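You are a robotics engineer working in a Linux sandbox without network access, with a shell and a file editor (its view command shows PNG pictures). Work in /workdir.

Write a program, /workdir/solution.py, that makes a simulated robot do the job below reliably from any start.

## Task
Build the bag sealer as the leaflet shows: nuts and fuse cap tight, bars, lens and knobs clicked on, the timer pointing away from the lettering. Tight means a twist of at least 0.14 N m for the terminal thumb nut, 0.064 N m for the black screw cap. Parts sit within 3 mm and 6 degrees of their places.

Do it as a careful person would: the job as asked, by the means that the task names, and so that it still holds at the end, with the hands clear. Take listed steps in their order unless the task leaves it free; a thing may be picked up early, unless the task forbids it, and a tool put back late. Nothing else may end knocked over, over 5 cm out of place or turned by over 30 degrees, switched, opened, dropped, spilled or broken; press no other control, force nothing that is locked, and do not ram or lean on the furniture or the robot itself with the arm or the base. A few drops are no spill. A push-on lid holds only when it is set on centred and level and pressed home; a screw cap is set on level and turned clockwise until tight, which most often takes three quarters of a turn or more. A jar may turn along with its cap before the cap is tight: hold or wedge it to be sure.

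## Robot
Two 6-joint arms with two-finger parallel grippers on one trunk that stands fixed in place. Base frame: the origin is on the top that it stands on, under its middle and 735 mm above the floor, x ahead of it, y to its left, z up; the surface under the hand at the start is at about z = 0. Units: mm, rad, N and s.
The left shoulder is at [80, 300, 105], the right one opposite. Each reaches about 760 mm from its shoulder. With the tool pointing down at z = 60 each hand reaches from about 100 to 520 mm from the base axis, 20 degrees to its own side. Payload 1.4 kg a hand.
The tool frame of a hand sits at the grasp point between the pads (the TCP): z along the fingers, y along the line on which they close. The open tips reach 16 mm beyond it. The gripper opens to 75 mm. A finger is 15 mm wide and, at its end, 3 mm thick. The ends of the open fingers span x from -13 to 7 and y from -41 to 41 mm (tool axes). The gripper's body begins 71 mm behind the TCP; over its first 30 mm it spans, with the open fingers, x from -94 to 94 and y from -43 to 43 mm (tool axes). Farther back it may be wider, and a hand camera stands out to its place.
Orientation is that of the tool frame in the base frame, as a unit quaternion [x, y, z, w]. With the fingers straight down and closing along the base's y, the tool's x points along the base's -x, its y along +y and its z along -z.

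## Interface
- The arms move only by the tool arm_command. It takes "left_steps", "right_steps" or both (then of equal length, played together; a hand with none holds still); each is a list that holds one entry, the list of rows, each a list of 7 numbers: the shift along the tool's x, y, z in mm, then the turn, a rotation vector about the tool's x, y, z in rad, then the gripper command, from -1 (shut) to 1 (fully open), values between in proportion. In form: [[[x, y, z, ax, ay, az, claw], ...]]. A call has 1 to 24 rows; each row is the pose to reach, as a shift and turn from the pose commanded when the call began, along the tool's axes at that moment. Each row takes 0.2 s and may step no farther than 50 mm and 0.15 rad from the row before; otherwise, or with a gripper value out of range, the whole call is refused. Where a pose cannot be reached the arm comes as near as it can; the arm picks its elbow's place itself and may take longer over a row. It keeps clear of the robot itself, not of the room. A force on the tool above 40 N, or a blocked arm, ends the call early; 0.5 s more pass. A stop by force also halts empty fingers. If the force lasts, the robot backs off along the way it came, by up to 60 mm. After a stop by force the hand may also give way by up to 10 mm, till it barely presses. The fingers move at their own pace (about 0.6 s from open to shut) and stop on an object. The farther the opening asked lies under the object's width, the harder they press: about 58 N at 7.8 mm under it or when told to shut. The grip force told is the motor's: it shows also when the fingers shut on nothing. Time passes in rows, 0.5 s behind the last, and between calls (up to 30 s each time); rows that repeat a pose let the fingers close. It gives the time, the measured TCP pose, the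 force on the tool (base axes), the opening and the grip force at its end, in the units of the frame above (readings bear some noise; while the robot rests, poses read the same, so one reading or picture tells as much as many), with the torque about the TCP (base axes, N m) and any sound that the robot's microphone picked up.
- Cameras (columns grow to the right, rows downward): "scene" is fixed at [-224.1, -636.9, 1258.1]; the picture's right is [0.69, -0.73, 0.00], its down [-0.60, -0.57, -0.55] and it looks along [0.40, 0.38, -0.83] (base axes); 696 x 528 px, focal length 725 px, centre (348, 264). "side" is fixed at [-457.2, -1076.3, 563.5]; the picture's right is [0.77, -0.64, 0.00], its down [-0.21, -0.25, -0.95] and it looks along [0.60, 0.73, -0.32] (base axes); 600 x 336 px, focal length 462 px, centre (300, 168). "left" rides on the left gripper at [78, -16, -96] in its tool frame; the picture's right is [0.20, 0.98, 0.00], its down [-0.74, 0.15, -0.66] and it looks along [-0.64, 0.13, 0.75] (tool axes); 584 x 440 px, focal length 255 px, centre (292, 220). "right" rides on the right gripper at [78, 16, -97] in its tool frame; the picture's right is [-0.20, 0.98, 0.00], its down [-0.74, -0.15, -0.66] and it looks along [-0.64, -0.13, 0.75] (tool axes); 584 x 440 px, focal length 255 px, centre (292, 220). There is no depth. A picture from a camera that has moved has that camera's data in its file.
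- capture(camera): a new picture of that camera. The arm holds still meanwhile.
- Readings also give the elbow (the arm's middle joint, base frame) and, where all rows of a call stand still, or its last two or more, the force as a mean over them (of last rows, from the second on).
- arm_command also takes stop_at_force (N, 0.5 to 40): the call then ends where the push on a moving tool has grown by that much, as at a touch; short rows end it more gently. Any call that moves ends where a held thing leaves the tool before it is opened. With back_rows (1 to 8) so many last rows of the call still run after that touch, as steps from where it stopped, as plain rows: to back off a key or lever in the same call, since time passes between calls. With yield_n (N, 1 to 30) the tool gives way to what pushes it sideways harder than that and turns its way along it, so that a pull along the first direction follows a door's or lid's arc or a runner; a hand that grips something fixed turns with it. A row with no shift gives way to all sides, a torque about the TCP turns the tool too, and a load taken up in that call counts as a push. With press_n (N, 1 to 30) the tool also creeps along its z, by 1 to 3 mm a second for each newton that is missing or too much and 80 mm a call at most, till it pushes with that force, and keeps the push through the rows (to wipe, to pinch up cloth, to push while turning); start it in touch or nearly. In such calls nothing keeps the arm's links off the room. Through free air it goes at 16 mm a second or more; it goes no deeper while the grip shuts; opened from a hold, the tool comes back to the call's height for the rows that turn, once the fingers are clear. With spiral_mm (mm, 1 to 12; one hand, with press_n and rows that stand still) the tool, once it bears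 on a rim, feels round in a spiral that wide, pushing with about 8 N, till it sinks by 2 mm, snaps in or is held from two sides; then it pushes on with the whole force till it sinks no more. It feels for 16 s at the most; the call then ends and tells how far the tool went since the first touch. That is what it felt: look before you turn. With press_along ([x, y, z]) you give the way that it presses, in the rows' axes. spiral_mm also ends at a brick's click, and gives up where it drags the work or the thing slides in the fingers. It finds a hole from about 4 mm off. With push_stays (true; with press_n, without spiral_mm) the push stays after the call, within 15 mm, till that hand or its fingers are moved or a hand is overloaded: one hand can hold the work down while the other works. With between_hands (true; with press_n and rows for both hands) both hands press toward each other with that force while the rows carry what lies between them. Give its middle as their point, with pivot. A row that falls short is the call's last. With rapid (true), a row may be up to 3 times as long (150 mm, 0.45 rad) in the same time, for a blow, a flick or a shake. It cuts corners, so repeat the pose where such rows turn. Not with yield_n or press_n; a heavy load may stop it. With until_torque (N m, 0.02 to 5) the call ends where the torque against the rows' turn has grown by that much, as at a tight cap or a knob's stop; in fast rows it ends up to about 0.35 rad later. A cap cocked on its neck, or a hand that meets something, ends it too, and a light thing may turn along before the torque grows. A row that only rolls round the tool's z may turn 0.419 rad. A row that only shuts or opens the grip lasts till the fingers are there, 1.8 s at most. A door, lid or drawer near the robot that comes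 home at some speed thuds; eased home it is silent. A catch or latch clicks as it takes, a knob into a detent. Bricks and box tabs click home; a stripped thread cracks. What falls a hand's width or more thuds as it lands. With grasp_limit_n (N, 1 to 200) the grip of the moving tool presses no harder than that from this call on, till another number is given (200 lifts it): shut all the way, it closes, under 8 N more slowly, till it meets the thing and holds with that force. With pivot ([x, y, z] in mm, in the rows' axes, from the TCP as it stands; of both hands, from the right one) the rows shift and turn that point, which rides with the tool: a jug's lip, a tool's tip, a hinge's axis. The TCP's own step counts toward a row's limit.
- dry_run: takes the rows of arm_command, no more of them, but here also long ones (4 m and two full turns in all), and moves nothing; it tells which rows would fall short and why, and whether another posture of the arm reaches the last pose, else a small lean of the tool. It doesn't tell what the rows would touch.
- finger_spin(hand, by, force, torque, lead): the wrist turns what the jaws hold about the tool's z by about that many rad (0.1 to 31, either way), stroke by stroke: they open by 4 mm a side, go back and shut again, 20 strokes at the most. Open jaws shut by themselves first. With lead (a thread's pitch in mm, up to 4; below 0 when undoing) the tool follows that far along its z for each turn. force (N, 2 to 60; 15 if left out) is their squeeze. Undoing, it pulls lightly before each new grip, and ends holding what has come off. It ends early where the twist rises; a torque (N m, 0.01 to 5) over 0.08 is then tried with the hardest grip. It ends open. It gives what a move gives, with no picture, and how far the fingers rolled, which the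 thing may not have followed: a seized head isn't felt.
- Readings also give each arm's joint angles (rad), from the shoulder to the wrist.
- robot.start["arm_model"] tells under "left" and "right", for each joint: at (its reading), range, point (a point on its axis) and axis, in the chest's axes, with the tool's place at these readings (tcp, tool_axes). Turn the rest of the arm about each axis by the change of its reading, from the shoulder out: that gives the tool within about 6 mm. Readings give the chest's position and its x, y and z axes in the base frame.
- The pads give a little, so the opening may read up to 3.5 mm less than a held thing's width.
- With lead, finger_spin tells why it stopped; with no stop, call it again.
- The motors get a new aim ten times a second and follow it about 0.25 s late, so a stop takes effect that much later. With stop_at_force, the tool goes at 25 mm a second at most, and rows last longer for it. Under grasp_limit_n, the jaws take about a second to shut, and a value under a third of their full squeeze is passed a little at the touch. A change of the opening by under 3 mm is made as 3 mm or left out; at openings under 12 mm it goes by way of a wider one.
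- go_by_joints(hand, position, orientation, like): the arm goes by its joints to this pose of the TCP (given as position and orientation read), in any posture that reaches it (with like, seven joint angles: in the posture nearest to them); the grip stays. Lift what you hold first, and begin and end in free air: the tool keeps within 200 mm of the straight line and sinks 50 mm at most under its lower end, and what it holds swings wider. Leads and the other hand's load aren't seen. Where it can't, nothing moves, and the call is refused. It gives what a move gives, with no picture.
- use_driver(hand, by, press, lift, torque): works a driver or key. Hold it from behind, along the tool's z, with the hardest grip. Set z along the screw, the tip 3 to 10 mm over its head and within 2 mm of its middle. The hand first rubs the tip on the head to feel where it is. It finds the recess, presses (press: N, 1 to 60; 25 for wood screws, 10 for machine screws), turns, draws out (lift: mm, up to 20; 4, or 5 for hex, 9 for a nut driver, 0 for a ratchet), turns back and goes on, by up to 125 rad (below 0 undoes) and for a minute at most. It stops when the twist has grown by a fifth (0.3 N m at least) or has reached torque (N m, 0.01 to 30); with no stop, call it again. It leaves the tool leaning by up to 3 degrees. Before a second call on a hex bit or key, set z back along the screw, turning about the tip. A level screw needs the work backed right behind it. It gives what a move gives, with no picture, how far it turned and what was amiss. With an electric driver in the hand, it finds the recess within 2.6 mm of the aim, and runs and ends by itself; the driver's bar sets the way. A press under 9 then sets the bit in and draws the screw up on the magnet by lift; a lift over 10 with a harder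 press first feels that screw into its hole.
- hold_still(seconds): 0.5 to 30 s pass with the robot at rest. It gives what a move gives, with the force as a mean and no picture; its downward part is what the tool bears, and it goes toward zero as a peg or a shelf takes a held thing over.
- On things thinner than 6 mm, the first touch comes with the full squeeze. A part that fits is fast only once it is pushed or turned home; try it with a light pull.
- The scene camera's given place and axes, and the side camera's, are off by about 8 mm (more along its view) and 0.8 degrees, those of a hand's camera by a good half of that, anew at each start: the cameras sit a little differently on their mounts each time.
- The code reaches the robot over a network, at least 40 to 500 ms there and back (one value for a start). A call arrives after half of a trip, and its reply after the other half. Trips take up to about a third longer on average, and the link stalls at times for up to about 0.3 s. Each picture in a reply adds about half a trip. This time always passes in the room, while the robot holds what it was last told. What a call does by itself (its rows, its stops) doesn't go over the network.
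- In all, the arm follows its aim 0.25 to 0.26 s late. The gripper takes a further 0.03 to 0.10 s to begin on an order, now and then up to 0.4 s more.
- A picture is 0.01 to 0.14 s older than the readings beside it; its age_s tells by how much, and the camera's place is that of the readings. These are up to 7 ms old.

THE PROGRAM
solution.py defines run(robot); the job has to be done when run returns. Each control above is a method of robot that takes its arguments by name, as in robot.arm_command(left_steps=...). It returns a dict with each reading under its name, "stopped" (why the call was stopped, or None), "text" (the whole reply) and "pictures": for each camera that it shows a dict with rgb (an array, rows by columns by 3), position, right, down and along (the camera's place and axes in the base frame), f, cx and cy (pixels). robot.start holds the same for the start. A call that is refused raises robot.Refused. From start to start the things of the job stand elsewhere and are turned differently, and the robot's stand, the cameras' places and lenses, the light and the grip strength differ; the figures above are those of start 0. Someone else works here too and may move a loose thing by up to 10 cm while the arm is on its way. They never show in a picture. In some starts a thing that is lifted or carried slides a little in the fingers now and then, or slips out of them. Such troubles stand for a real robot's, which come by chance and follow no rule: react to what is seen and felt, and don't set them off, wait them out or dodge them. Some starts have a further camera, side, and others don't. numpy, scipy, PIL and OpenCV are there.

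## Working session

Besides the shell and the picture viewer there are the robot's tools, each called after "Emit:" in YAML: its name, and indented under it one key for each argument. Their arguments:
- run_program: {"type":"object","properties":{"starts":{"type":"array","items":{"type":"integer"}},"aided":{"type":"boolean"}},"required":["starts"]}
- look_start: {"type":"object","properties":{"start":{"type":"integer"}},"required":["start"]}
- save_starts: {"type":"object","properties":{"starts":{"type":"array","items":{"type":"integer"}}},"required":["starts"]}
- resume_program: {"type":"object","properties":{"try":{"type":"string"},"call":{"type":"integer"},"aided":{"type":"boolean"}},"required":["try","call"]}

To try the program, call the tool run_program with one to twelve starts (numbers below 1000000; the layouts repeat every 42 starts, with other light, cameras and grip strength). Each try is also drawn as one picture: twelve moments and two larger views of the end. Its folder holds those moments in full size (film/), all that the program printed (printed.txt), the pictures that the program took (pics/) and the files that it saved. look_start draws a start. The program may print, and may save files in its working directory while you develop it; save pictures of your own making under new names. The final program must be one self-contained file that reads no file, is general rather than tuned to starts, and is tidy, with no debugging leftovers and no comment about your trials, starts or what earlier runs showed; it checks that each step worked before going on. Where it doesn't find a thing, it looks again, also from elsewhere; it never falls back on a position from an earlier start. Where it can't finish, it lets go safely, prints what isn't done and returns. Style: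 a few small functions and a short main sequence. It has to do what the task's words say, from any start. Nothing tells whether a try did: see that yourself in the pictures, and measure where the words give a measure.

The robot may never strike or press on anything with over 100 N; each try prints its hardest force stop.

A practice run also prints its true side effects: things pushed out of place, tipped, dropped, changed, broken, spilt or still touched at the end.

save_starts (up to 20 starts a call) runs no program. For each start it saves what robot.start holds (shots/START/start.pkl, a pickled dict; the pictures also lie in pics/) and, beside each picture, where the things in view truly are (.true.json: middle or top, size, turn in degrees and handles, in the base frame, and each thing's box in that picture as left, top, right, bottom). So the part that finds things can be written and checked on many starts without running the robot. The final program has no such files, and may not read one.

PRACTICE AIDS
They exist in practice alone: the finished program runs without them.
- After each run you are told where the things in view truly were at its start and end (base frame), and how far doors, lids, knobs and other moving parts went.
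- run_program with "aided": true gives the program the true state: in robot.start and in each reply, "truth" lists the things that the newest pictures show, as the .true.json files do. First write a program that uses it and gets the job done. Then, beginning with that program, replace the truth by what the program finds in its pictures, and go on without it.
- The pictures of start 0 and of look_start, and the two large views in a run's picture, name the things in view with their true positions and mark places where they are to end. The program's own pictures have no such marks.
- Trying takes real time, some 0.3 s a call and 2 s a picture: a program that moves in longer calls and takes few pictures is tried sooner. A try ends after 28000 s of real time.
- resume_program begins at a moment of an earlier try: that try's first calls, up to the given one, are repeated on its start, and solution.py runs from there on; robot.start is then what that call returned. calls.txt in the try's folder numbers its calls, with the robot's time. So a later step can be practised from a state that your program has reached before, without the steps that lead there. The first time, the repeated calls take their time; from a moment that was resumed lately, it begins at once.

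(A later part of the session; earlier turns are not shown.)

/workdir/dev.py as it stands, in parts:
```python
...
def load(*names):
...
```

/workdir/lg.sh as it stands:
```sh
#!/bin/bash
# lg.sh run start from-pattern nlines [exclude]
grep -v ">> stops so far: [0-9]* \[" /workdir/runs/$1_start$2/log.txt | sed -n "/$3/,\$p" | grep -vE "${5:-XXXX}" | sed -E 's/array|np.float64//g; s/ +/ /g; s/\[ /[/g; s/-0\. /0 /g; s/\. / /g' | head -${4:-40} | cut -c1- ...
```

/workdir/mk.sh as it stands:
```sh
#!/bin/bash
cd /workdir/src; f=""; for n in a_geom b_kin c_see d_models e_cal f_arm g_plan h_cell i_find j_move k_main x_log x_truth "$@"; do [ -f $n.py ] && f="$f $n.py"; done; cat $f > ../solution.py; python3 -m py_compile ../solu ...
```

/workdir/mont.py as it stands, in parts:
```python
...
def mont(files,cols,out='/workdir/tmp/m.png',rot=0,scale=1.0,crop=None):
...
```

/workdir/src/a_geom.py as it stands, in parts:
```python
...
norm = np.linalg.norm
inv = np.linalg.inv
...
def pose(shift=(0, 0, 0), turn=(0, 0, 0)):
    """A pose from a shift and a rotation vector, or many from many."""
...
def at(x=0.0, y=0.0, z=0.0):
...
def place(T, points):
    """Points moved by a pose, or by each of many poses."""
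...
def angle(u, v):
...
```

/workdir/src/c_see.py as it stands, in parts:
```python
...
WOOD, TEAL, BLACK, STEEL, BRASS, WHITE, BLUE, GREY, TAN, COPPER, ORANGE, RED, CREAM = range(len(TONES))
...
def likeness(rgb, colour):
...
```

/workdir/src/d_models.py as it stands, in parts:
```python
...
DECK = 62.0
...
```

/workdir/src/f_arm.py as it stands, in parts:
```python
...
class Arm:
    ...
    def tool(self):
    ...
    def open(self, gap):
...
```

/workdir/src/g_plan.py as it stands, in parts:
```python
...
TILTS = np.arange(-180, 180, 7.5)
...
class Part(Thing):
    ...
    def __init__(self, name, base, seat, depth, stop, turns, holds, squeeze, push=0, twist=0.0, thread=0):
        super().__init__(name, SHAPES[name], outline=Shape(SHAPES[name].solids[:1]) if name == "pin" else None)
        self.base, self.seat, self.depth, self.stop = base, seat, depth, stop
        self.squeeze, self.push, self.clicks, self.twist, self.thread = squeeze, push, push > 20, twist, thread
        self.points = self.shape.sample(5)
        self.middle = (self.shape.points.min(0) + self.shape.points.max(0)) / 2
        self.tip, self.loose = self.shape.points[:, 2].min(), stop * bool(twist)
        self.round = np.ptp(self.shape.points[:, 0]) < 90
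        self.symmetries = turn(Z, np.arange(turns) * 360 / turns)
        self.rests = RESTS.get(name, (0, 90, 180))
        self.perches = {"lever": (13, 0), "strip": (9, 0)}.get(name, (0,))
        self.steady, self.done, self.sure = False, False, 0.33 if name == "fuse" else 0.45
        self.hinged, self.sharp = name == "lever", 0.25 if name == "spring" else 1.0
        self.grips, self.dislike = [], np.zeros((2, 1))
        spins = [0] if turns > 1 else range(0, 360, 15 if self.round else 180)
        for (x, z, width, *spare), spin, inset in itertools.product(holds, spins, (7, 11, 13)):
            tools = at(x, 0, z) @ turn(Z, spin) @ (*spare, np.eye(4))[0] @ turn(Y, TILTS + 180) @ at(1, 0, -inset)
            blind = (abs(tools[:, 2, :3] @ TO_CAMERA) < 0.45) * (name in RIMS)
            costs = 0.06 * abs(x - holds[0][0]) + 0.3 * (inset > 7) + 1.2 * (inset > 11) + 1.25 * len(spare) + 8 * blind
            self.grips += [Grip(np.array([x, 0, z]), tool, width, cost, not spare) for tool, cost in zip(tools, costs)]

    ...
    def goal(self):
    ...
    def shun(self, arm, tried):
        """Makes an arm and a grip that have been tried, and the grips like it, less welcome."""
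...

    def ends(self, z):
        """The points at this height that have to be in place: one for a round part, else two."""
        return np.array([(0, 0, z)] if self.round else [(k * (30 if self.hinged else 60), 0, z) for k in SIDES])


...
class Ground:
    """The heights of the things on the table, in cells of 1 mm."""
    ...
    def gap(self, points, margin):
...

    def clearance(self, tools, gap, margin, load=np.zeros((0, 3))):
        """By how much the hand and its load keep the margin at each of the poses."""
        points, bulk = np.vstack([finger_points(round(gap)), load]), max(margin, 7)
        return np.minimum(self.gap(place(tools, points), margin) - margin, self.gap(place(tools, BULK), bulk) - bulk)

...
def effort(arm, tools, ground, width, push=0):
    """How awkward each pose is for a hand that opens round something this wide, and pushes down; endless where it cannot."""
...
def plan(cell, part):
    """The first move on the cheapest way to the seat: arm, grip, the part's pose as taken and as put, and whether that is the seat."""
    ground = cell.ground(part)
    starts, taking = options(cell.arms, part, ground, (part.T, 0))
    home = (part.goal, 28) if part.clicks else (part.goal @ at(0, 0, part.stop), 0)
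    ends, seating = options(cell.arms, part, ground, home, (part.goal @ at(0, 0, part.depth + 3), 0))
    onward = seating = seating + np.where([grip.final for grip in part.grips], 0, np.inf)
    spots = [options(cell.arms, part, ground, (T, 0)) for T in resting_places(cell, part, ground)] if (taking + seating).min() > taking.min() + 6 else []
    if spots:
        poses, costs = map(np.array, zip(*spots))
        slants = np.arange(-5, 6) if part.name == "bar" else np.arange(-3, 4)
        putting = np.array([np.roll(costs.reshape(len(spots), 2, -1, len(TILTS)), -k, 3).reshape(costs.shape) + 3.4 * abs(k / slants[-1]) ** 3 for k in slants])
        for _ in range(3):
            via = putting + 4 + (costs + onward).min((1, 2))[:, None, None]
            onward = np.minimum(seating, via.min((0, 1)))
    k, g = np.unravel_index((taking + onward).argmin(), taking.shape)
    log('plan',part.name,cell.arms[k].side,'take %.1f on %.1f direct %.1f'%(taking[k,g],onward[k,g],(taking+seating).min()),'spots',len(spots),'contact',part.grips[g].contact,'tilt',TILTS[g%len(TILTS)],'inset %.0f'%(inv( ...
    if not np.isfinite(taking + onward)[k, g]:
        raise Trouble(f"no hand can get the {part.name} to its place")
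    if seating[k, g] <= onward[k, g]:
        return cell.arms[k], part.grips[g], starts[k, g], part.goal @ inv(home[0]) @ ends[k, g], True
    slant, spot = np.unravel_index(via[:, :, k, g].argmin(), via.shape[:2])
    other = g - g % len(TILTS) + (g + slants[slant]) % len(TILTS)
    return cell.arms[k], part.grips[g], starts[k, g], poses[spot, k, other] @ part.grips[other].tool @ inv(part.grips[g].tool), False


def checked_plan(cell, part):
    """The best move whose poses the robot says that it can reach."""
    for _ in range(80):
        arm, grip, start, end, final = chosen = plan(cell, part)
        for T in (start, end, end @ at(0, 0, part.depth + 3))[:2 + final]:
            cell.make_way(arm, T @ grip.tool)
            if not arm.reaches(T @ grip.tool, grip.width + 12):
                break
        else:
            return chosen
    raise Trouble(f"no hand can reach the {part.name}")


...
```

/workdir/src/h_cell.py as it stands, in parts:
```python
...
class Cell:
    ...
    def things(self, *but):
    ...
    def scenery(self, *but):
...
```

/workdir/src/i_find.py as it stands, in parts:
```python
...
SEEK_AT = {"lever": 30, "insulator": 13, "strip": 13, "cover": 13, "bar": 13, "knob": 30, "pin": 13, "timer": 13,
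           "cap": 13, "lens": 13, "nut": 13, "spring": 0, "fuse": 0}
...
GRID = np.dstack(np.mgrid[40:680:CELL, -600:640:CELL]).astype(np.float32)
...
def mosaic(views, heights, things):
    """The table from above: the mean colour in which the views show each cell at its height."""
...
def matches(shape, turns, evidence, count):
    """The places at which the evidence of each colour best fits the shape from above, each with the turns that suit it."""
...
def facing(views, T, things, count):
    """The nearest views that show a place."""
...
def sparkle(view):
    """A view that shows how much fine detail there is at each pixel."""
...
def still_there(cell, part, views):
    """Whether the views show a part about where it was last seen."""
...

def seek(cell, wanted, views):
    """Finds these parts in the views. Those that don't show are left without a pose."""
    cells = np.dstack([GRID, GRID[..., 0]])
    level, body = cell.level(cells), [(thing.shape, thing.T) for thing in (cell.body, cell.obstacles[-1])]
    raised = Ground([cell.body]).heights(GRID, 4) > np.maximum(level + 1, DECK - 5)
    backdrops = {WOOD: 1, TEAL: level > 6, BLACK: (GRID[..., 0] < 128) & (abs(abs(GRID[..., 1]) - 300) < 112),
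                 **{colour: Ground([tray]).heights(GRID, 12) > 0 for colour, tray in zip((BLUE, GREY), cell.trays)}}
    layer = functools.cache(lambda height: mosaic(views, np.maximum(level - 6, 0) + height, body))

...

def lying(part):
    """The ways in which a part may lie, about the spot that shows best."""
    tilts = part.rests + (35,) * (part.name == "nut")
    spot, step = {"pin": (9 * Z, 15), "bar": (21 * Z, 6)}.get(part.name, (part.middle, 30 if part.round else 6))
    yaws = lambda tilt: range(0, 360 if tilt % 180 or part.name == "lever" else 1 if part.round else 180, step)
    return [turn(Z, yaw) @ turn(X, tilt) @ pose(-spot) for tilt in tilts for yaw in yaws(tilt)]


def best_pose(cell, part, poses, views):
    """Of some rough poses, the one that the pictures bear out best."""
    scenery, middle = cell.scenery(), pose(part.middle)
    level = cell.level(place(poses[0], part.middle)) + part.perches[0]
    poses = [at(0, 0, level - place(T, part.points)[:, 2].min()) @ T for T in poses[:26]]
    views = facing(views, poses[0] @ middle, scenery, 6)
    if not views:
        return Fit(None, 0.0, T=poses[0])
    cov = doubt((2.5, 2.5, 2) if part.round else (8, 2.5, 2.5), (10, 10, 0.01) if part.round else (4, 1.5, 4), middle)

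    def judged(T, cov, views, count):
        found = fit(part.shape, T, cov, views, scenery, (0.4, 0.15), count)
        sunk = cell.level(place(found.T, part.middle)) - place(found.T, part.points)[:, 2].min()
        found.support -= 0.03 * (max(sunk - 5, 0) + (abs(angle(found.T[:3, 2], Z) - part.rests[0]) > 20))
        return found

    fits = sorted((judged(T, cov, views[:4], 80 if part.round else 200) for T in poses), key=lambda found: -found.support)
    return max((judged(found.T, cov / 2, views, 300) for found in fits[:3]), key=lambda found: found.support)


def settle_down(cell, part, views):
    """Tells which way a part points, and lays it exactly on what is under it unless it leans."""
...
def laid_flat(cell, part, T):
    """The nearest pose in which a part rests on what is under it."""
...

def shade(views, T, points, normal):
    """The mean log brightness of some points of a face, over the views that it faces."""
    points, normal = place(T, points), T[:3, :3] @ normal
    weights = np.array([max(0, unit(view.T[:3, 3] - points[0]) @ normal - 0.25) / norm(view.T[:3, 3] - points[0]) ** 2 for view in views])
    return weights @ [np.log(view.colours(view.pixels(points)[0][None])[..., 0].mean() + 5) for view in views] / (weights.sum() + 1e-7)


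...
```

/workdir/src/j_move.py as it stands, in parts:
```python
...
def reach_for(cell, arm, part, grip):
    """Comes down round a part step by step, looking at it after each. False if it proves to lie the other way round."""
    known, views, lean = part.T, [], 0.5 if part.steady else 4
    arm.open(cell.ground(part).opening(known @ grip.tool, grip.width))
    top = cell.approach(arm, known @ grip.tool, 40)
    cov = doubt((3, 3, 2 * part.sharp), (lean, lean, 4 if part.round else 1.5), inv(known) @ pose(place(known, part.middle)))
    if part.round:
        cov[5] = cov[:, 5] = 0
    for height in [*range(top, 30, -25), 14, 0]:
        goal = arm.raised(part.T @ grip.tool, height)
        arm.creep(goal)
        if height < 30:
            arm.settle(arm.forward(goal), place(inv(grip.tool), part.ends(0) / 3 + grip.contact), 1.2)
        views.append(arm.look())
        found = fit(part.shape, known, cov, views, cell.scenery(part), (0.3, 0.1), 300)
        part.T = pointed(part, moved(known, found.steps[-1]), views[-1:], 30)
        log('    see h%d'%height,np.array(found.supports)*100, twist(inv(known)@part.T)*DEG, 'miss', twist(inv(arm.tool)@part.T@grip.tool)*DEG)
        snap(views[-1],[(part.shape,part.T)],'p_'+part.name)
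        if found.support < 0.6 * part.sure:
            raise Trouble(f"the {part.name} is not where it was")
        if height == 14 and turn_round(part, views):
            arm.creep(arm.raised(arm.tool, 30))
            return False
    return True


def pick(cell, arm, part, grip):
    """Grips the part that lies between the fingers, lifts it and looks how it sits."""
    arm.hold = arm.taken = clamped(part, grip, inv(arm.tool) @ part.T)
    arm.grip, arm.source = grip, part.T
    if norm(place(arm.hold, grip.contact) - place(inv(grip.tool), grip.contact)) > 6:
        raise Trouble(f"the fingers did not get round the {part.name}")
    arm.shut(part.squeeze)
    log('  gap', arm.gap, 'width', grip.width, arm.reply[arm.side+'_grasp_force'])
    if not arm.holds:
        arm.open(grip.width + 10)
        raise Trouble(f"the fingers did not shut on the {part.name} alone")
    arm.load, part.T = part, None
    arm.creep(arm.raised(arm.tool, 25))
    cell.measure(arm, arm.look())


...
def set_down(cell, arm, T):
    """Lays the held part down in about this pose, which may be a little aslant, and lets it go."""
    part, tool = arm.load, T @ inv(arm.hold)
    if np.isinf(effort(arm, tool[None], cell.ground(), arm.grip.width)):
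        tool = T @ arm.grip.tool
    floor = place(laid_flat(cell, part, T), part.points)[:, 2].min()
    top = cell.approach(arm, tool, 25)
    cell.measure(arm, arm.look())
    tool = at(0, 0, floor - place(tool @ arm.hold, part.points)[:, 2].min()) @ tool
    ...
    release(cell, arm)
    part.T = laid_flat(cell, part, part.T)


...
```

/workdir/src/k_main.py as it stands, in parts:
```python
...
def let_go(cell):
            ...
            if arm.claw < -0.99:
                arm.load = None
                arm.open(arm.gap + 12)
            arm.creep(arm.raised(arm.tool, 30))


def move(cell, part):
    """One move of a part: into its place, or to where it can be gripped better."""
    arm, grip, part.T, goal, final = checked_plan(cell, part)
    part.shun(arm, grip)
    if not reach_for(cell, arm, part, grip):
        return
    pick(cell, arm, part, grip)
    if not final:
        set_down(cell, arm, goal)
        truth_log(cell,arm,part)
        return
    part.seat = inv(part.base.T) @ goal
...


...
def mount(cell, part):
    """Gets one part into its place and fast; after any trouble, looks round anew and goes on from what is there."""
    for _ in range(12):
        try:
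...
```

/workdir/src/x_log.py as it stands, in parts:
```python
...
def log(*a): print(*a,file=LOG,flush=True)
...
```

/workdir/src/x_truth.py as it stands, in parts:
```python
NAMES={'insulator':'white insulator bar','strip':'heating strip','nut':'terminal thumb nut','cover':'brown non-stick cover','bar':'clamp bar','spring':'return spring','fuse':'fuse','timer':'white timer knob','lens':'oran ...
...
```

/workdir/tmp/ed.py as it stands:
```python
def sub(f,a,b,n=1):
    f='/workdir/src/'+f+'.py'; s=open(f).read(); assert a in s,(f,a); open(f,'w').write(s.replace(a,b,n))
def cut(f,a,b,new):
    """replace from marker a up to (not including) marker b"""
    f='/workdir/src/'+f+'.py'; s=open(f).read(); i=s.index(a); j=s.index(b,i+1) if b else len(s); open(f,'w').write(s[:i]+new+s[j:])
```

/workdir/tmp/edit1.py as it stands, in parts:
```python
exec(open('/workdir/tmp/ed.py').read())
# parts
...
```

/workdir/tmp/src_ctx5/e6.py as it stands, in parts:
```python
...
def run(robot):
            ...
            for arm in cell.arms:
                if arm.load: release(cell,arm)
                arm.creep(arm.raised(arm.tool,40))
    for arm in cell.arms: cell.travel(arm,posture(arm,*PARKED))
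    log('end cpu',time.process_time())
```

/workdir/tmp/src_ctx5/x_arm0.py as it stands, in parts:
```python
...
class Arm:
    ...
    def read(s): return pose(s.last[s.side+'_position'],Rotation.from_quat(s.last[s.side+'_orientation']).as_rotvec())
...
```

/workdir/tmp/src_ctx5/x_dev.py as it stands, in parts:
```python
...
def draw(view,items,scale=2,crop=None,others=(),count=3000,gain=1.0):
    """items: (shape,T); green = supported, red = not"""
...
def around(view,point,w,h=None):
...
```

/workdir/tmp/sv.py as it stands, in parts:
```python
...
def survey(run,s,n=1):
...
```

```bash
cd /workdir && F="still|RES|down|calibr|tray|body|leaflet|bore|^ +(lever|insulator|strip|cover|bar|knob|pin|timer|cap|lens|nut|spring|fuse) [0-9-]|miss \[[^]]*\] tilt|settled"; ./lg.sh 025 3 "== bar t 1433" 22 "$F"; echo; ./lg.sh 025 7 "== bar t 1090" 12 "$F"; echo;  ./lg.sh 025 9 "== bar t 2143" 14 "$F"; ./lg.sh 025 2 "^plan bar right take.*spots [1-9]" 20 "$F"
```

```text
== bar t 1433.6 cpu 173
plan bar right take 4.6 on 16.2 direct inf spots 150 contact [0 0 23] tilt -90.0 inset 13
 see h40 [57.4] [1.6 -0.4 -2.3 -0.2 -0.1 0.1] miss [-4.1 0.4 40.3 0 0 0.1]
 see h14 [57.5 57.7] [0.7 -0.6 -3 -0.2 -0.1 0.2] miss [-2.4 0.6 14.8 -0.2 -0.1 -0.2]
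 see h0 [57.6 57.7 56.7] [0.7 -0.5 -2.8 -0.1 -0.2 0.1] miss [0.4 0.6 0.5 -0.2 -0.2 -0.1]
 gap 25.0 width 25.4 57.1
 measure 0.57 [-0.1 -0.1 0.2 0.2 0 0.2]
 measure 0.55 [0.1 -0.2 0.1 -0.7 1.1 -0.4]
 TRUE bar (([0 , 37.6, 0.6]), 0, (0.0))
plan bar left take 1.0 on 2.4 direct 3.4 spots 0 contact [0 0 25] tilt -7.5 inset 11
 see h40 [11.4] [0.3 3.1 -2.4 6.8 0.1 1.7] miss [3.1 -1.9 40.9 -7.3 -0.2 -0.8]
TROUBLE the bar is not where it was
plan bar right take 2.2 on 3.5 direct 5.7 spots 0 contact [0 0 25] tilt -22.5 inset 13
 see h40 [69.5] [-0.9 -0.9 -1.8 -0.3 0.2 -0.3] miss [15.5 -0.6 38.1 0.3 -0.1 -0.1]
 see h14 [71.7 60.3] [-1.1 -0.8 -1.5 -0.4 0 -0.3] miss [4.9 0.2 12.6 0.3 -0.5 -0.2]
 see h0 [71.7 59.6 64.9] [-1.5 -1 -1.3 -0.5 0.1 -0.3] miss [0.1 -0.1 -1 0.3 0.1 0 ]
 gap 9.0 width 9.4 57.1
 measure 0.64 [0.3 -0.2 -0.3 0.5 0.9 0.5]
 locate 0.68 [-1.3 0.4 -0.1 -0.5 0.2 0.1]
 measure 0.70 [0.2 -0.1 -0.1 0.4 -1.2 -0.2]
 locate 0.68 [-1.6 0.6 1.3 0.3 0 -0.3]
 measure 0.69 [0.2 0 0 1.1 -1.3 -0.2]

== bar t 1090.2 cpu 93
plan bar right take 0.3 on 7.2 direct 11.5 spots 167 contact [0 0 25] tilt -7.5 inset 7
 see h40 [53.] [-1.6 2.4 0.3 -0.3 -0.1 -0.2] miss [7.8 -0.6 39.3 0.6 -0.2 -0.2]
 see h14 [53.2 15.9] [0.9 3.5 0.7 -0.3 -0.3 0 ] miss [-1.1 0.3 14.3 0.1 -1 0 ]
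 see h0 [53.3 16.6 19.1] [2.2 3.7 2.9 -0.6 -1.9 0 ] miss [-1 -0.4 -2 0.5 -1.7 -0.2]
 gap 0.0 width 9.4 45.1
TROUBLE the fingers did not shut on the bar alone
plan bar right take 0.3 on 8.3 direct 11.6 spots 166 contact [0 0 25] tilt 7.5 inset 7
 see h40 [66.2] [-1 4.5 -0.5 0 0.2 0 ] miss [-4.6 1.5 38.7 0.6 -0.1 -0.3]
 see h14 [66.3 72.2] [-1.3 3.7 -0.2 -0.3 0 -0.1] miss [-2.5 -1 14.2 0.6 -0.1 0 ]
 see h0 [66.3 72.5 63.7] [-0.9 3.5 0 -0.5 -0.2 -0.2] miss [0.1 -1.2 -0.5 0.6 0 0.1]
 gap 9.0 width 9.4 59.1

== bar t 2143.4 cpu 232
plan bar right take 0.7 on 2.1 direct 2.8 spots 0 contact [0 0 25] tilt -7.5 inset 11
 see h40 [70.8] [0.1 1.8 -0.4 -0.4 -0.1 -0.2] miss [3.7 2.3 41.2 0.1 -0.3 -0.2]
 see h14 [70.8 58.1] [0.2 2.3 -0.5 -0.7 -0.1 -0.2] miss [1.7 0 12.8 0.5 0.1 -0.1]
 see h0 [70.7 57.9 59.2] [0.5 2.1 -0.2 -0.9 -0.1 -0.2] miss [-1 -0.6 -0.6 0.6 -0.1 -0.3]
 gap 9.1 width 9.4 50.9
 measure 0.43 [1.6 0.3 0.1 0.7 -2.7 -0.3]
 locate 0.72 [-0.3 0.4 0.1 0.1 0.2 0.3]
 measure 0.56 [1.1 0.5 2.6 -0.1 -3.4 -0.3]
 locate 0.70 [-1.1 -0.1 1 -0.1 -0.1 -0.5]
 measure 0.61 [1.1 0 2.2 -2.4 -2.5 0 ]
 locate 0.66 [-0.2 -0.5 -0.2 -0.1 0 0 ]
 measure 0.61 [0.7 0.2 2.7 -4.1 -4.1 0 ]
 >> stopped in row 4 (right hand): the held thing left the tool; the commanded pose is now the measured one []
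plan bar right take 4.1 on 15.6 direct inf spots 154 contact [0 0 23] tilt -90.0 inset 13
 see h40 [59.4] [0.6 -0.3 -2.8 -0.2 -0.4 0 ] miss [-2.9 0.1 37.3 -0.4 0.2 -0.4]
 see h14 [59.3 59.9] [-0.4 -0.5 -2.9 -0.3 -0.5 0.1] miss [-2 0.2 13.8 -0.3 0.5 0 ]
 see h0 [59.3 59.9 60.6] [0.3 -0.6 -2.8 -0.3 -0.4 0.1] miss [-1 -0.4 0.3 -0.1 0 -0.1]
 gap 25.0 width 25.4 50.7
 measure 0.60 [0 -0.1 0.1 0.3 0.1 0.2]
 measure 0.64 [-0.2 -0.1 0.5 -0.2 0.3 -0.2]
 TRUE bar (([0 , 37.2, 0.6]), 0, (0.0))
plan bar right take 0.8 on 2.0 direct 2.8 spots 0 contact [0 0 25] tilt -7.5 inset 11
 see h40 [13.2] [-0.2 1.5 -0.8 -2.3 0.1 4 ] miss [3.4 4.7 39.8 1.4 0 -4.8]
TROUBLE the bar is not where it was
end t 2330.6 cpu 360.474194185
```

```bash
cd /workdir && cat > tmp/t2.py <<'E'
import re,glob,numpy as np,collections,sys
R=collections.defaultdict(list)
for f in glob.glob('/workdir/runs/%s_start*/log.txt'%sys.argv[1]):
    for l in open(f):
        if l.startswith('plan'): p=l.split()[1]
        m=re.match(r' +see h\d+ \[(.*?)\] \[(.*?)\]',l)
        if m: R[p].append(float(m[1].split()[-1]))
for p,v in R.items(): print(p,len(v),np.sort(v)[:8].round(),np.median(v).round())
E
python3 tmp/t2.py 025; cd tmp; python3 t5.py 025 9 10 bar 2; grep "RES bar" ../runs/025_start9/log.txt | tail -12 | cut -c1-150 | uniq | head
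```

```text
insulator 36 [69. 73. 74. 74. 75. 75. 75. 76.] 77.0
strip 30 [36. 39. 42. 42. 44. 45. 45. 46.] 55.0
nut 61 [13. 53. 53. 53. 54. 55. 55. 55.] 61.0
cover 30 [58. 60. 61. 62. 62. 64. 64. 65.] 70.0
bar 74 [11. 13. 16. 19. 41. 41. 42. 47.] 59.0
spring 27 [41. 48. 49. 50. 51. 52. 54. 54.] 61.0
fuse 24 [36. 36. 40. 42. 46. 50. 52. 52.] 53.0
timer 21 [43. 53. 55. 58. 58. 58. 59. 62.] 68.0
lens 29 [53. 58. 66. 69. 71. 72. 73. 74.] 76.0
cap 41 [46. 46. 47. 50. 53. 54. 54. 55.] 66.0
lever 39 [40. 43. 54. 58. 62. 63. 64. 66.] 72.0
pin 12 [48. 52. 52. 54. 58. 58. 62. 64.] 60.0
knob 12 [50. 53. 55. 55. 56. 57. 57. 58.] 57.0
shift [-5.5 -1.1  0. ]
[ 399.5 -221.1   21. ] -90.0 0
[ 447.5 -221.1   21. ] -90.0 0
[ 446.5 -221.1   32. ] -90.0 3
[278.5   4.9  86. ] -87.0 1
[277.5   2.9  92. ] -86.0 4
[277.5   4.9  80. ] -86.0 0
    bar 0.76 6 0.67 [ 400.  -222.2   20.5] 0
    bar 0.39 3 0.11 [412.7 -15.9   3.4] 92
    bar 0.39 3 0.00 [399.9  -9.3   6.8] 98
    bar 0.38 3 0.00 [403.9  12.7   6.8] 98
    bar 0.38 3 0.14 [418.1  17.3   1.7] 101
    bar 0.38 3 0.00 [393.9 -43.3   6.8] 98
    bar 0.38 3 0.25 [407.2 -33.9   5. ] 93
    bar 0.37 3 0.00 [428.  171.4   6.8] 98
    bar 0.37 3 0.18 [419.4  30.6   1.9] 101
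    bar 0.37 3 0.00 [407.9  36.7   6.8] 98
      down bar True 0.4 0.5  0.71 0.64
RES bar [523.5 297.1   6.7] [240.5 291.1 -73.3] tilt 98/0 True
RES bar [ 400.2 -221.7   21. ] [-4.8 -1.7 -0. ] tilt 0/0 True
RES bar [523.5 300.2   6.7] [240.5 294.2 -73.3] tilt 98/0 True
RES bar [ 400.6 -220.2   21. ] [-4.4 -0.2 -0. ] tilt 0/0 True
RES bar [524.2 299.    6.7] [241.2 293.  -73.3] tilt 98/0 True
RES bar [ 400.7 -221.7   21. ] [-4.3 -1.7 -0. ] tilt 0/0 True
RES bar [524.3 298.4   6.7] [241.3 292.4 -73.3] tilt 98/0 True
RES bar [ 400.4 -222.3   21. ] [-4.6 -2.3 -0. ] tilt 0/0 True
RES bar [525.1 297.8   6.7] [242.1 291.8 -73.3] tilt 98/0 True
RES bar [ 400.  -222.2   21. ] [-5.  -2.2 -0. ] tilt 0/0 True
```

View /workdir/tmp/m.png

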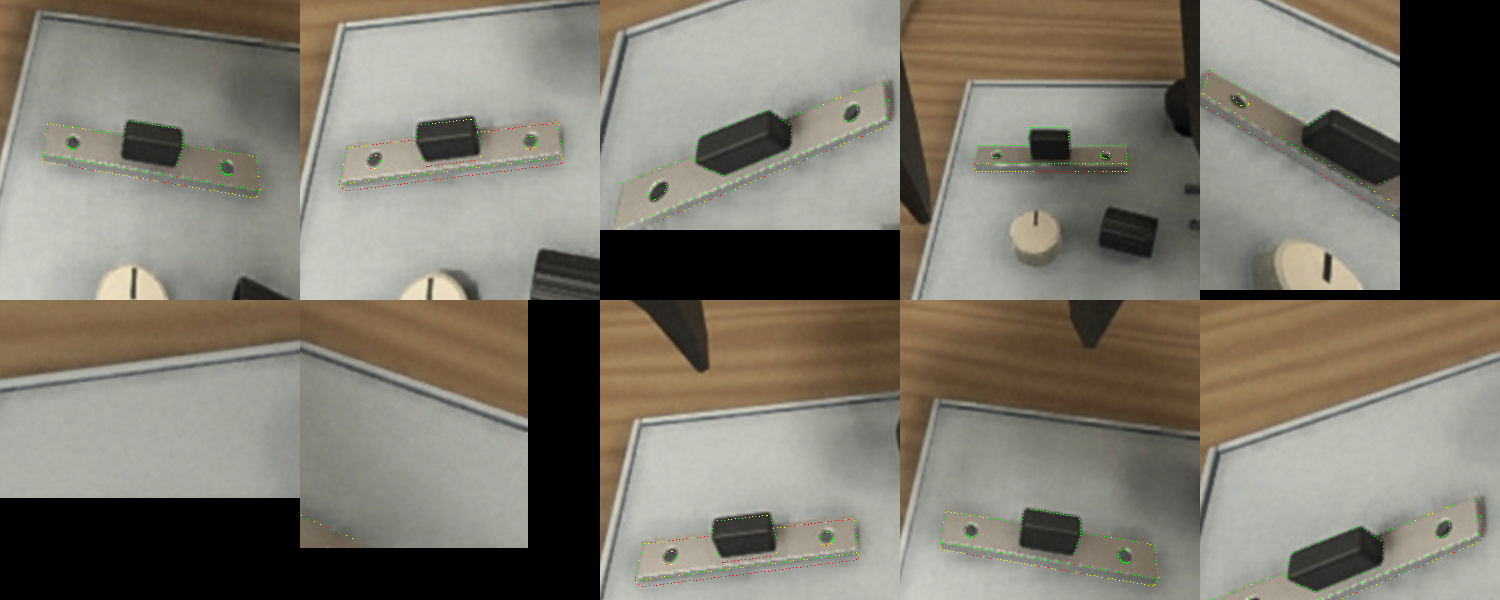

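```bash
cd /workdir && a=$(ls runs/025_start3/*_bar.pkl); echo $a | sed 's/runs.025_start3.//g'; python3 sn.py $(ls runs/025_start3/*_m_bar.pkl | sed -n '8,9p') $(ls runs/025_start3/*_p_bar.pkl | sed -n '7p') $(ls runs/025_start2/*_m_bar.pkl | tail -1) $(ls runs/025_start2/*_p_bar.pkl | tail -1) -w 150 -s 1 -c 5
```

```text
s053_p_bar.pkl s054_p_bar.pkl s055_p_bar.pkl s056_m_bar.pkl s057_m_bar.pkl s058_m_bar.pkl s059_m_bar.pkl s060_m_bar.pkl s061_m_bar.pkl s062_m_bar.pkl s063_p_bar.pkl s064_p_bar.pkl s065_p_bar.pkl s066_m_bar.pkl s067_m_bar.pkl s068_p_bar.pkl s069_p_bar.pkl s070_p_bar.pkl s071_p_bar.pkl s072_m_bar.pkl s073_m_bar.pkl s074_m_bar.pkl s075_m_bar.pkl s076_m_bar.pkl
```

View /workdir/tmp/m.png

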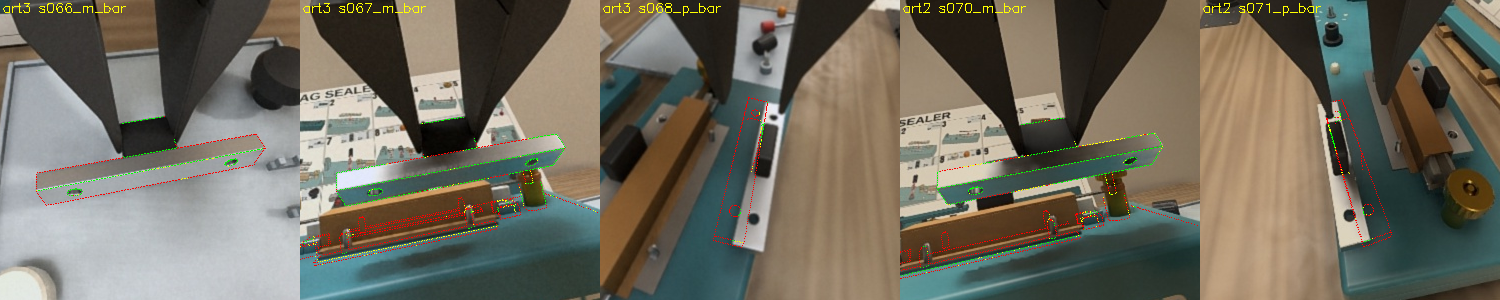

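```bash
cd /workdir && cat > tmp/edit2.py <<'E'
exec(open('/workdir/tmp/ed.py').read())
sub('j_move','if found.support < 0.6 * part.sure:','if found.supports[-1] < 0.6 * part.sure:')
sub('j_move','floor = place(laid_flat(cell, part, T), part.points)','floor = place(landed(cell, part, T), part.points)')
sub('j_move','part.T = laid_flat(cell, part, part.T)','part.T = landed(cell, part, part.T)')
sub('i_find','''def shade(''','''def landed(cell, part, T):
    """Where a part comes to rest that is let go aslant: it tips over its lowest edge."""
    flat, heights = laid_flat(cell, part, T), place(T, part.points)[:, 2]
    edge = part.points[heights < heights.min() + 0.5].mean(0)
    return laid_flat(cell, part, pose(place(T, edge) - place(flat, edge)) @ flat)


def shade(''')
cut('g_plan','''    if seating[k, g] <= onward[k, g]:''','def checked_plan(','''    arm, grip = cell.arms[k], part.grips[g]
    if seating[k, g] <= onward[k, g]:
        return arm, grip, starts[k, g], part.goal @ inv(home[0]) @ ends[k, g], True
    choices = []
    for slant, spot in np.transpose(np.unravel_index(via[:, :, k, g].argsort(None)[:12], via.shape[:2])):
        other = g - g % len(TILTS) + (g + slants[slant]) % len(TILTS)
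        T = poses[spot, k, other] @ part.grips[other].tool @ inv(grip.tool)
        T = pose((poses[spot, k, other] - landed(cell, part, T))[:3, 3] * [1, 1, 0]) @ T
        choices.append((via[slant, spot, k, g] + effort(arm, T @ grip.tool[None], ground, grip.width)[0], T))
    return arm, grip, starts[k, g], min(choices, key=lambda choice: choice[0])[1], False


''')
sub('g_plan','self.grips, self.dislike = [], np.zeros((2, 1))','self.grips, self.dislike, self.missed = [], np.zeros((2, 1)), []')
sub('g_plan','''    def ends(''','''    def forget(self):
        """Gives up the pose, and makes its spot less believable."""
        self.missed.append(place(self.T, self.middle))
        self.T = None

    def ends(''')
sub('g_plan','''    def clearance(''','''    def drop(self, part, T):
        """The pose moved straight down or up till the part just touches what is under it."""
        return at(0, 0, -self.gap(place(T, part.points), 0)) @ T

    def clearance(''')
cut('i_find','def seek(','def lying(','''def clues(cell, views):
    """A function that maps how well a colour shows at a height over the furniture; at height 0, how much glitter there is."""
    level, body = cell.level(np.dstack([GRID, GRID[..., 0]])), [(thing.shape, thing.T) for thing in (cell.body, cell.obstacles[-1])]
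    backdrops = {WOOD: 1, TEAL: level > 6, BLACK: (GRID[..., 0] < 128) & (abs(abs(GRID[..., 1]) - 300) < 112),
                 **{colour: Ground([tray]).heights(GRID, 12) > 0 for colour, tray in zip((BLUE, GREY), cell.trays)}}
    layer = functools.cache(lambda height: mosaic(views, np.maximum(level - 6, 0) + height, body))

    @functools.cache
    def evidence(height, colour):
        if not height:
            detail = mosaic([sparkle(view) for view in views], np.maximum(level - 6, 0) + 20, body)[..., 0]
            return np.minimum(detail / 0.15, 1) * (detail < 1)
        plain = [where * likeness(layer(height), tone) for tone, where in backdrops.items()]
        return (1 - np.max(plain, 0)) * likeness(layer(height), colour)

    return evidence


def guesses(cell, part, evidence):
    """Three rounds of rough poses for a part, a few for each spot: on free ground, among the other things, and at its seat."""
    ground, level, height = cell.ground(), cell.level(np.dstack([GRID, GRID[..., 0]])), SEEK_AT[part.name]
    free = Ground([cell.body]).heights(GRID, 4) <= np.maximum(level + 1, DECK - 5)
    free = free & (cell.ground(cell.body, cell.rest, *cell.trays).heights(GRID, 4) == 0)
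    if not height:
        free = free * np.where(ground.heights(GRID, 12) > level + 2, 0.35, 1)
    twins = Ground([thing for thing in cell.things() if thing.name == part.name]).heights(GRID, 4) > 0
    spots = lambda mask: matches(part.outline, lying(part), lambda colour: np.float32(evidence(height, colour) * mask), 9)
    laid = lambda T: at(0, 0, cell.level(place(T, part.middle)) + part.perches[0] - place(T, part.points)[:, 2].min()) @ T
    yield ([laid(T) for T in poses[:26]] for _, poses in spots(free))
    yield ([U for T in poses[:13] for U in (laid(T), ground.drop(part, T))] for _, poses in spots(~twins))
    yield [[part.goal @ at(0, 0, z) for z in (part.stop, part.depth)]] if part.base.T is not None else []


def search(cell, part, views, evidence):
    """Gives a part the best pose that the first fruitful round of guesses leads to."""
    best = -np.inf
    for rounds in guesses(cell, part, evidence):
        for poses in rounds:
            found = best_pose(cell, part, poses, views)
            merit = found.support - 0.1 * sum(norm(spot - place(found.T, part.middle)) < 15 for spot in part.missed)
            log('   ',part.name,'%.2f'%merit,len(poses),'%.2f'%found.support,place(found.T,part.middle),'%.0f'%angle(found.T[:3,2],Z))
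            if found.support > part.sure and merit > best:
                best, part.T = merit, found.T
            if best > part.sure + 0.15:
                return
        if best > part.sure:
            return


def seek(cell, wanted, views):
    """Finds these parts in the views. Those that don't show are left without a pose."""
    evidence = clues(cell, views)
    for part in sorted([part for part in wanted if not still_there(cell, part, views)], key=lambda part: list(SEEK_AT).index(part.name)):
        search(cell, part, views, evidence)
        if part.name == "lever" and cell.rest.T is None:
            cell.rest.T = part.T
    for part in wanted:
        if part.T is not None:
            settle_down(cell, part, facing(views, part.T @ pose(part.middle), cell.scenery(part), 6) or views[:1])


''')
cut('i_find','''    scenery, middle = cell.scenery(), pose(part.middle)''','''    views = facing(views, poses[0]''','''    scenery, middle = cell.scenery(part), pose(part.middle)
''')
sub('k_main','''                arm.load = None
''','''                if arm.load:
                    arm.load.T, arm.load = cell.ground().drop(arm.load, arm.held), None
''')
cut('k_main','''    arm, grip, part.T, goal, final = checked_plan''','''    pick(cell''','''    try:
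        arm, grip, part.T, goal, final = checked_plan(cell, part)
        part.shun(arm, grip)
        if not reach_for(cell, arm, part, grip):
            return
    except Trouble:
        part.forget()
        raise
''')
sub('k_main','for _ in range(12):','for _ in range(16):')
E
python3 tmp/edit2.py && ./mk.sh && cd tmp && OMP_NUM_THREADS=1 python3 allseek.py 025:9:{10,12} 025:7:5 025:{0,2,4}
```

```text
025:9:10 40s 
025:9:12 39s 
025:7:5 24s lever:MISSING
025:0 54s 
025:2 46s 
025:4 41s 
```

```bash
cd /workdir/tmp; cat > t8.py <<'E'
from sv import *
c=survey('025',7,5); p=c.P['lever']
for t in c.truth:
    if t['name']==NAMES['lever']: print(t['centre'],t['yaw'],t['tilt']); P=np.array(t['centre'])
print('goal',place(p.goal,p.middle), np.degrees(np.arctan2(p.goal[1,0],p.goal[0,0])))
mont([draw(v,[],1,around(v,P,200,150)) for v in facing(c.views,pose(P),[],4)],4)
E
python3 t8.py; cd ..; ./lg.sh 025 7 "== lever" 2000 "still|RES|down|calibr|tray|body|leaflet|bore|^ +(lever|insulator|strip|cover|bar|knob|pin|timer|cap|lens|nut|spring|fuse) [0-9-]|miss \[[^]]*\] tilt|settled|locate" | grep -B6 -A6 "out of reach" | head -24
```

```text
[438.0, 93.0, 49.0] -86.0 1
[150.0, -1.0, 37.0] 90.0 0
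[224.0, 96.0, 158.0] 92.0 6
[235.0, 92.0, 124.0] 92.0 2
[234.0, 85.0, 120.0] 91.0 2
[232.0, 82.0, 114.0] 92.0 2
goal [233.1  99.8 117.8] 92.04212064437176
 slid [-1.8 1.2 4.2] tilt 1.2 yaw -0.2 F [0.2 -0.1 1.9] gap 25.4
 measure 0.29 [0.4 0.1 -0.5 0 -2.5 0.3]
 SLID 0.40 [-0.3 0 3.5 -0.1 -4.9 0 ]
 SLID 0.41 [0.2 0 3.2 -0.1 -4.9 0 ]
 looked [-1.5 0.4 4.6] tilt 2.8 yaw -0.1 F [0.2 -0.1 1.9] gap 25.4
 TRUE lever (([-2.4, 1 , -0.8]), 7, (0.0))
 >> left hand out of reach, approached as far as the arm can: row 4 (row 4: joint 4 at its end (1 is at the shoulder); short by 5.0 mm and 0.0 rad) []
 measure 0.63 [0 0 0 0 0 0.]
 >> left hand out of reach, approached as far as the arm can: row 1 (row 1: joint 4 at its end (1 is at the shoulder); short by 3.0 mm and 0.017 rad) []
 >> left hand out of reach, approached as far as the arm can: row 1 (row 1: joint 4 at its end (1 is at the shoulder); short by 4.0 mm and 0.017 rad) []
 measure 0.64 [-0.1 0 -0.1 -0.1 0.1 0 ]
 >> left hand out of reach, approached as far as the arm can: row 1 (row 1: joint 4 at its end (1 is at the shoulder); short by 6.0 mm and 0.017 rad) []
 >> left hand out of reach, approached as far as the arm can: row 1 (row 1: joint 4 at its end (1 is at the shoulder); short by 6.0 mm and 0.035 rad) []
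 >> left hand out of reach, approached as far as the arm can: row 1 (row 1: joint 4 at its end (1 is at the shoulder); short by 16.0 mm and 0.017 rad) []
 >> left hand out of reach, approached as far as the arm can: row 1 (row 1: joint 4 at its end (1 is at the shoulder); short by 9.0 mm and 0.035 rad) []
 >> left hand out of reach, approached as far as the arm can: row 1 (row 1: joint 4 at its end (1 is at the shoulder); short by 8.0 mm and 0.017 rad) []
 >> left hand out of reach, approached as far as the arm can: row 1 (row 1: joint 4 at its end (1 is at the shoulder); short by 8.0 mm and 0.052 rad) []
 >> left hand out of reach, approached as far as the arm can: row 1 (row 1: joint 4 at its end (1 is at the shoulder); short by 19.0 mm and 0.017 rad) []
 measure 0.64 [0 0 0 0 -0.1 0.1]
 >> left hand out of reach, approached as far as the arm can: row 1 (row 1: joint 4 at its end (1 is at the shoulder); short by 9.0 mm and 0.035 rad) []
 >> left hand out of reach, approached as far as the arm can: row 1 (row 1: joint 4 at its end (1 is at the shoulder); short by 12.0 mm and 0.052 rad) []
 >> left hand out of reach, approached as far as the arm can: row 1 (row 1: joint 4 at its end (1 is at the shoulder); short by 12.0 mm and 0.052 rad) []
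 >> left hand out of reach, approached as far as the arm can: row 1 (row 1: joint 4 at its end (1 is at the shoulder); short by 13.0 mm and 0.035 rad) []
 >> left hand out of reach, approached as far as the arm can: row 1 (row 1: joint 4 at its end (1 is at the shoulder); short by 14.0 mm and 0.035 rad) []
```

View /workdir/tmp/m.png

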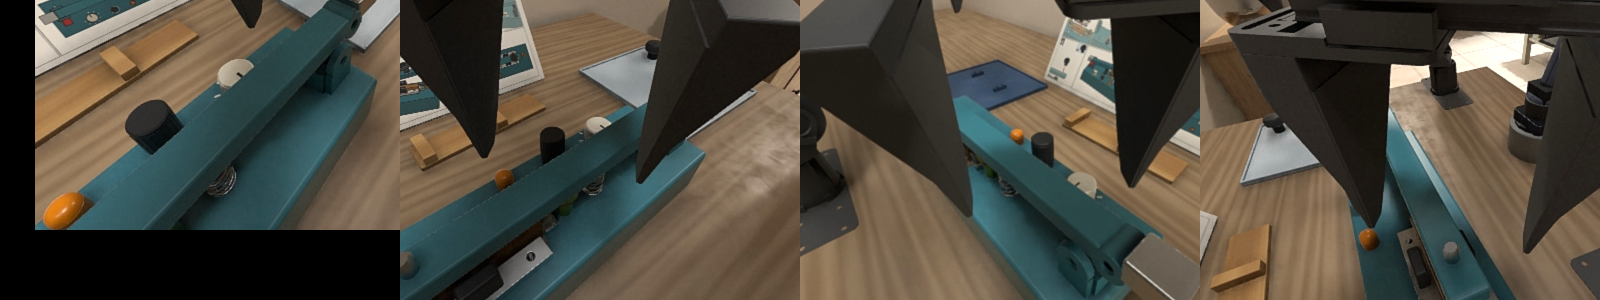

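```bash
cd /workdir && ./lg.sh 025 4 "== lens" 30 "settled|miss \[[^]]*\] tilt" | cut -c1-150; grep -h -A1 "relaxed" runs/025_start*/log.txt | grep -E "TRUE (lens|timer|knob|pin)" | sed -E 's/array|np.float64//g; s/ +/ /g' | sort | cut -c1-70 | paste - - | head -14
```

```text
== lens t 1192.0 cpu 110
plan lens right take 2.9 on 0.8 direct 3.7 spots 0 contact [0 0 7.5] tilt 0.0 inset 11
 see h40 [74.7] [0.4 1.8 1.1 0.1 0 0 ] miss [0.3 0.2 37.7 -0.1 0.4 0.2]
 see h14 [74.5 77.2] [0 2 0.7 0.1 0.1 0 ] miss [1 -0.2 14.1 -0.1 0.7 -0.2]
 bore lens [0 -20.9]
 see h0 [74.4 74.2 69.1] [0.9 4.2 -0.7 0.2 0 0.1] miss [-0.8 1.9 1.8 -0.3 0.3 -0.2]
 gap 14.9 width 15.5 35.4
 measure 0.66 [-0.9 -0.1 -2 0.1 1.2 0 ]
 locate 0.74 [-0.7 -1.1 -0.2 0 0.1 -0.3]
 measure 0.52 [-1.1 0 -1.5 0.3 0.9 0 ]
 SLID 0.61 [1.4 0 -5 0 3.8 0 ]
 locate 0.70 [1.2 0.2 0.1 0 0 0.2]
 measure 0.70 [0 0 0 0 0 -0.]
 locate 0.68 [-0.3 0 -0.3 -0.2 -0.2 -0.1]
 measure 0.68 [0 0.1 0 0 0 0 ]
 lined [0.3 -0.5 14.7] tilt 1.0 F [0.5 0.7 -0.2] gap 14.9
 entered [0.2 0.1 8.1] tilt 0.4 F [0.5 1.4 0.7] gap 14.9
 slid [-1.3 0.1 2.8] tilt 0.3 F [-0.9 -1.8 3.1] gap 14.9
 locate 0.66 [-0.4 0.2 0.4 -0.1 -0.4 -0.2]
 measure 0.73 [0.2 0 -0.1 0 0.1 0 ]
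 looked [-0.8 0.3 2.5] tilt 0.2 F [-0.9 -1.8 3.1] gap 14.9
 TRUE lens (([0.6, 0.4, 1.9]), 2, (-29.0))
 push 10 [-0.2 0 2 ] tilt 0.2 F [-0.8 -3.3 10.4] gap 14.9
 push 14 [-0.2 0.4 1.6] tilt 0.4 F [-0.4 -1.1 12.9] gap 14.9
 >> heard: snap ['heard']
 push 18 [-0.4 0.7 1.2] tilt 0.5 F [0.2 -3.2 19.2] gap 14.9
 >> heard: pop ['heard']
 relaxed [-0.4 0.4 2.2] tilt 0.2 F [0.5 -0.8 1 ] gap 14.9
 TRUE lens (([0.6, 0.4, 1.9]), 0, (-30.0))
== cap t 1244.1 cpu 113
 TRUE knob (([ 1. , -1.1, -0.1]), 9, (-145.0))	 TRUE knob (([-1.3, -3.5, 3.4]), 9, (61.0))
 TRUE knob (([-2.7, 5.2, -5. ]), 9, (-74.99999999999999))	 TRUE knob (([-3.3, -2.2, -0.7]), 9, (-88.0))
 TRUE lens (([ 0.1, -0.8, -0.1]), 0, (-20.0))	 TRUE lens (([ 0.1, 0.6, -0.1]), 0, (158.0))
 TRUE lens (([ 0.3, 0.8, -0.1]), 0, (-1.0))	 TRUE lens (([ 0.5, 0. , -0.1]), 0, (19.0))
 TRUE lens (([ 0.6, 0.5, -0.1]), 0, (48.0))	 TRUE lens (([-0.2, -0.3, -0.1]), 0, (-2.0))
 TRUE lens (([0.6, 0.4, 1.9]), 0, (-30.0))	 TRUE pin (([ 0. , -0.1, -0. ]), 11, (-1.0))
 TRUE pin (([ 0.1, -0.8, -0. ]), 11, (0.0))	 TRUE pin (([0. , 0.2, 0. ]), 19, (1.0))
 TRUE pin (([0.2, 0.2, 0. ]), 20, (0.0))	 TRUE timer (([ 0.4, -0.3, 0.3]), 0, (-2.0))
 TRUE timer (([ 0.8, -0.9, 0.3]), 0, (-1.0))	 TRUE timer (([-0.2, 0.4, 0.3]), 0, (1.0))
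 TRUE timer (([-0.8, 0.8, 0.3]), 0, (-1.0))	 TRUE timer (([0.1, 0.1, 0.3]), 0, (-1.0))
 TRUE timer (([0.3, 0.7, 0.3]), 0, (0.0))	 TRUE timer (([0.3, 0.7, 0.3]), 0, (1.0))
```

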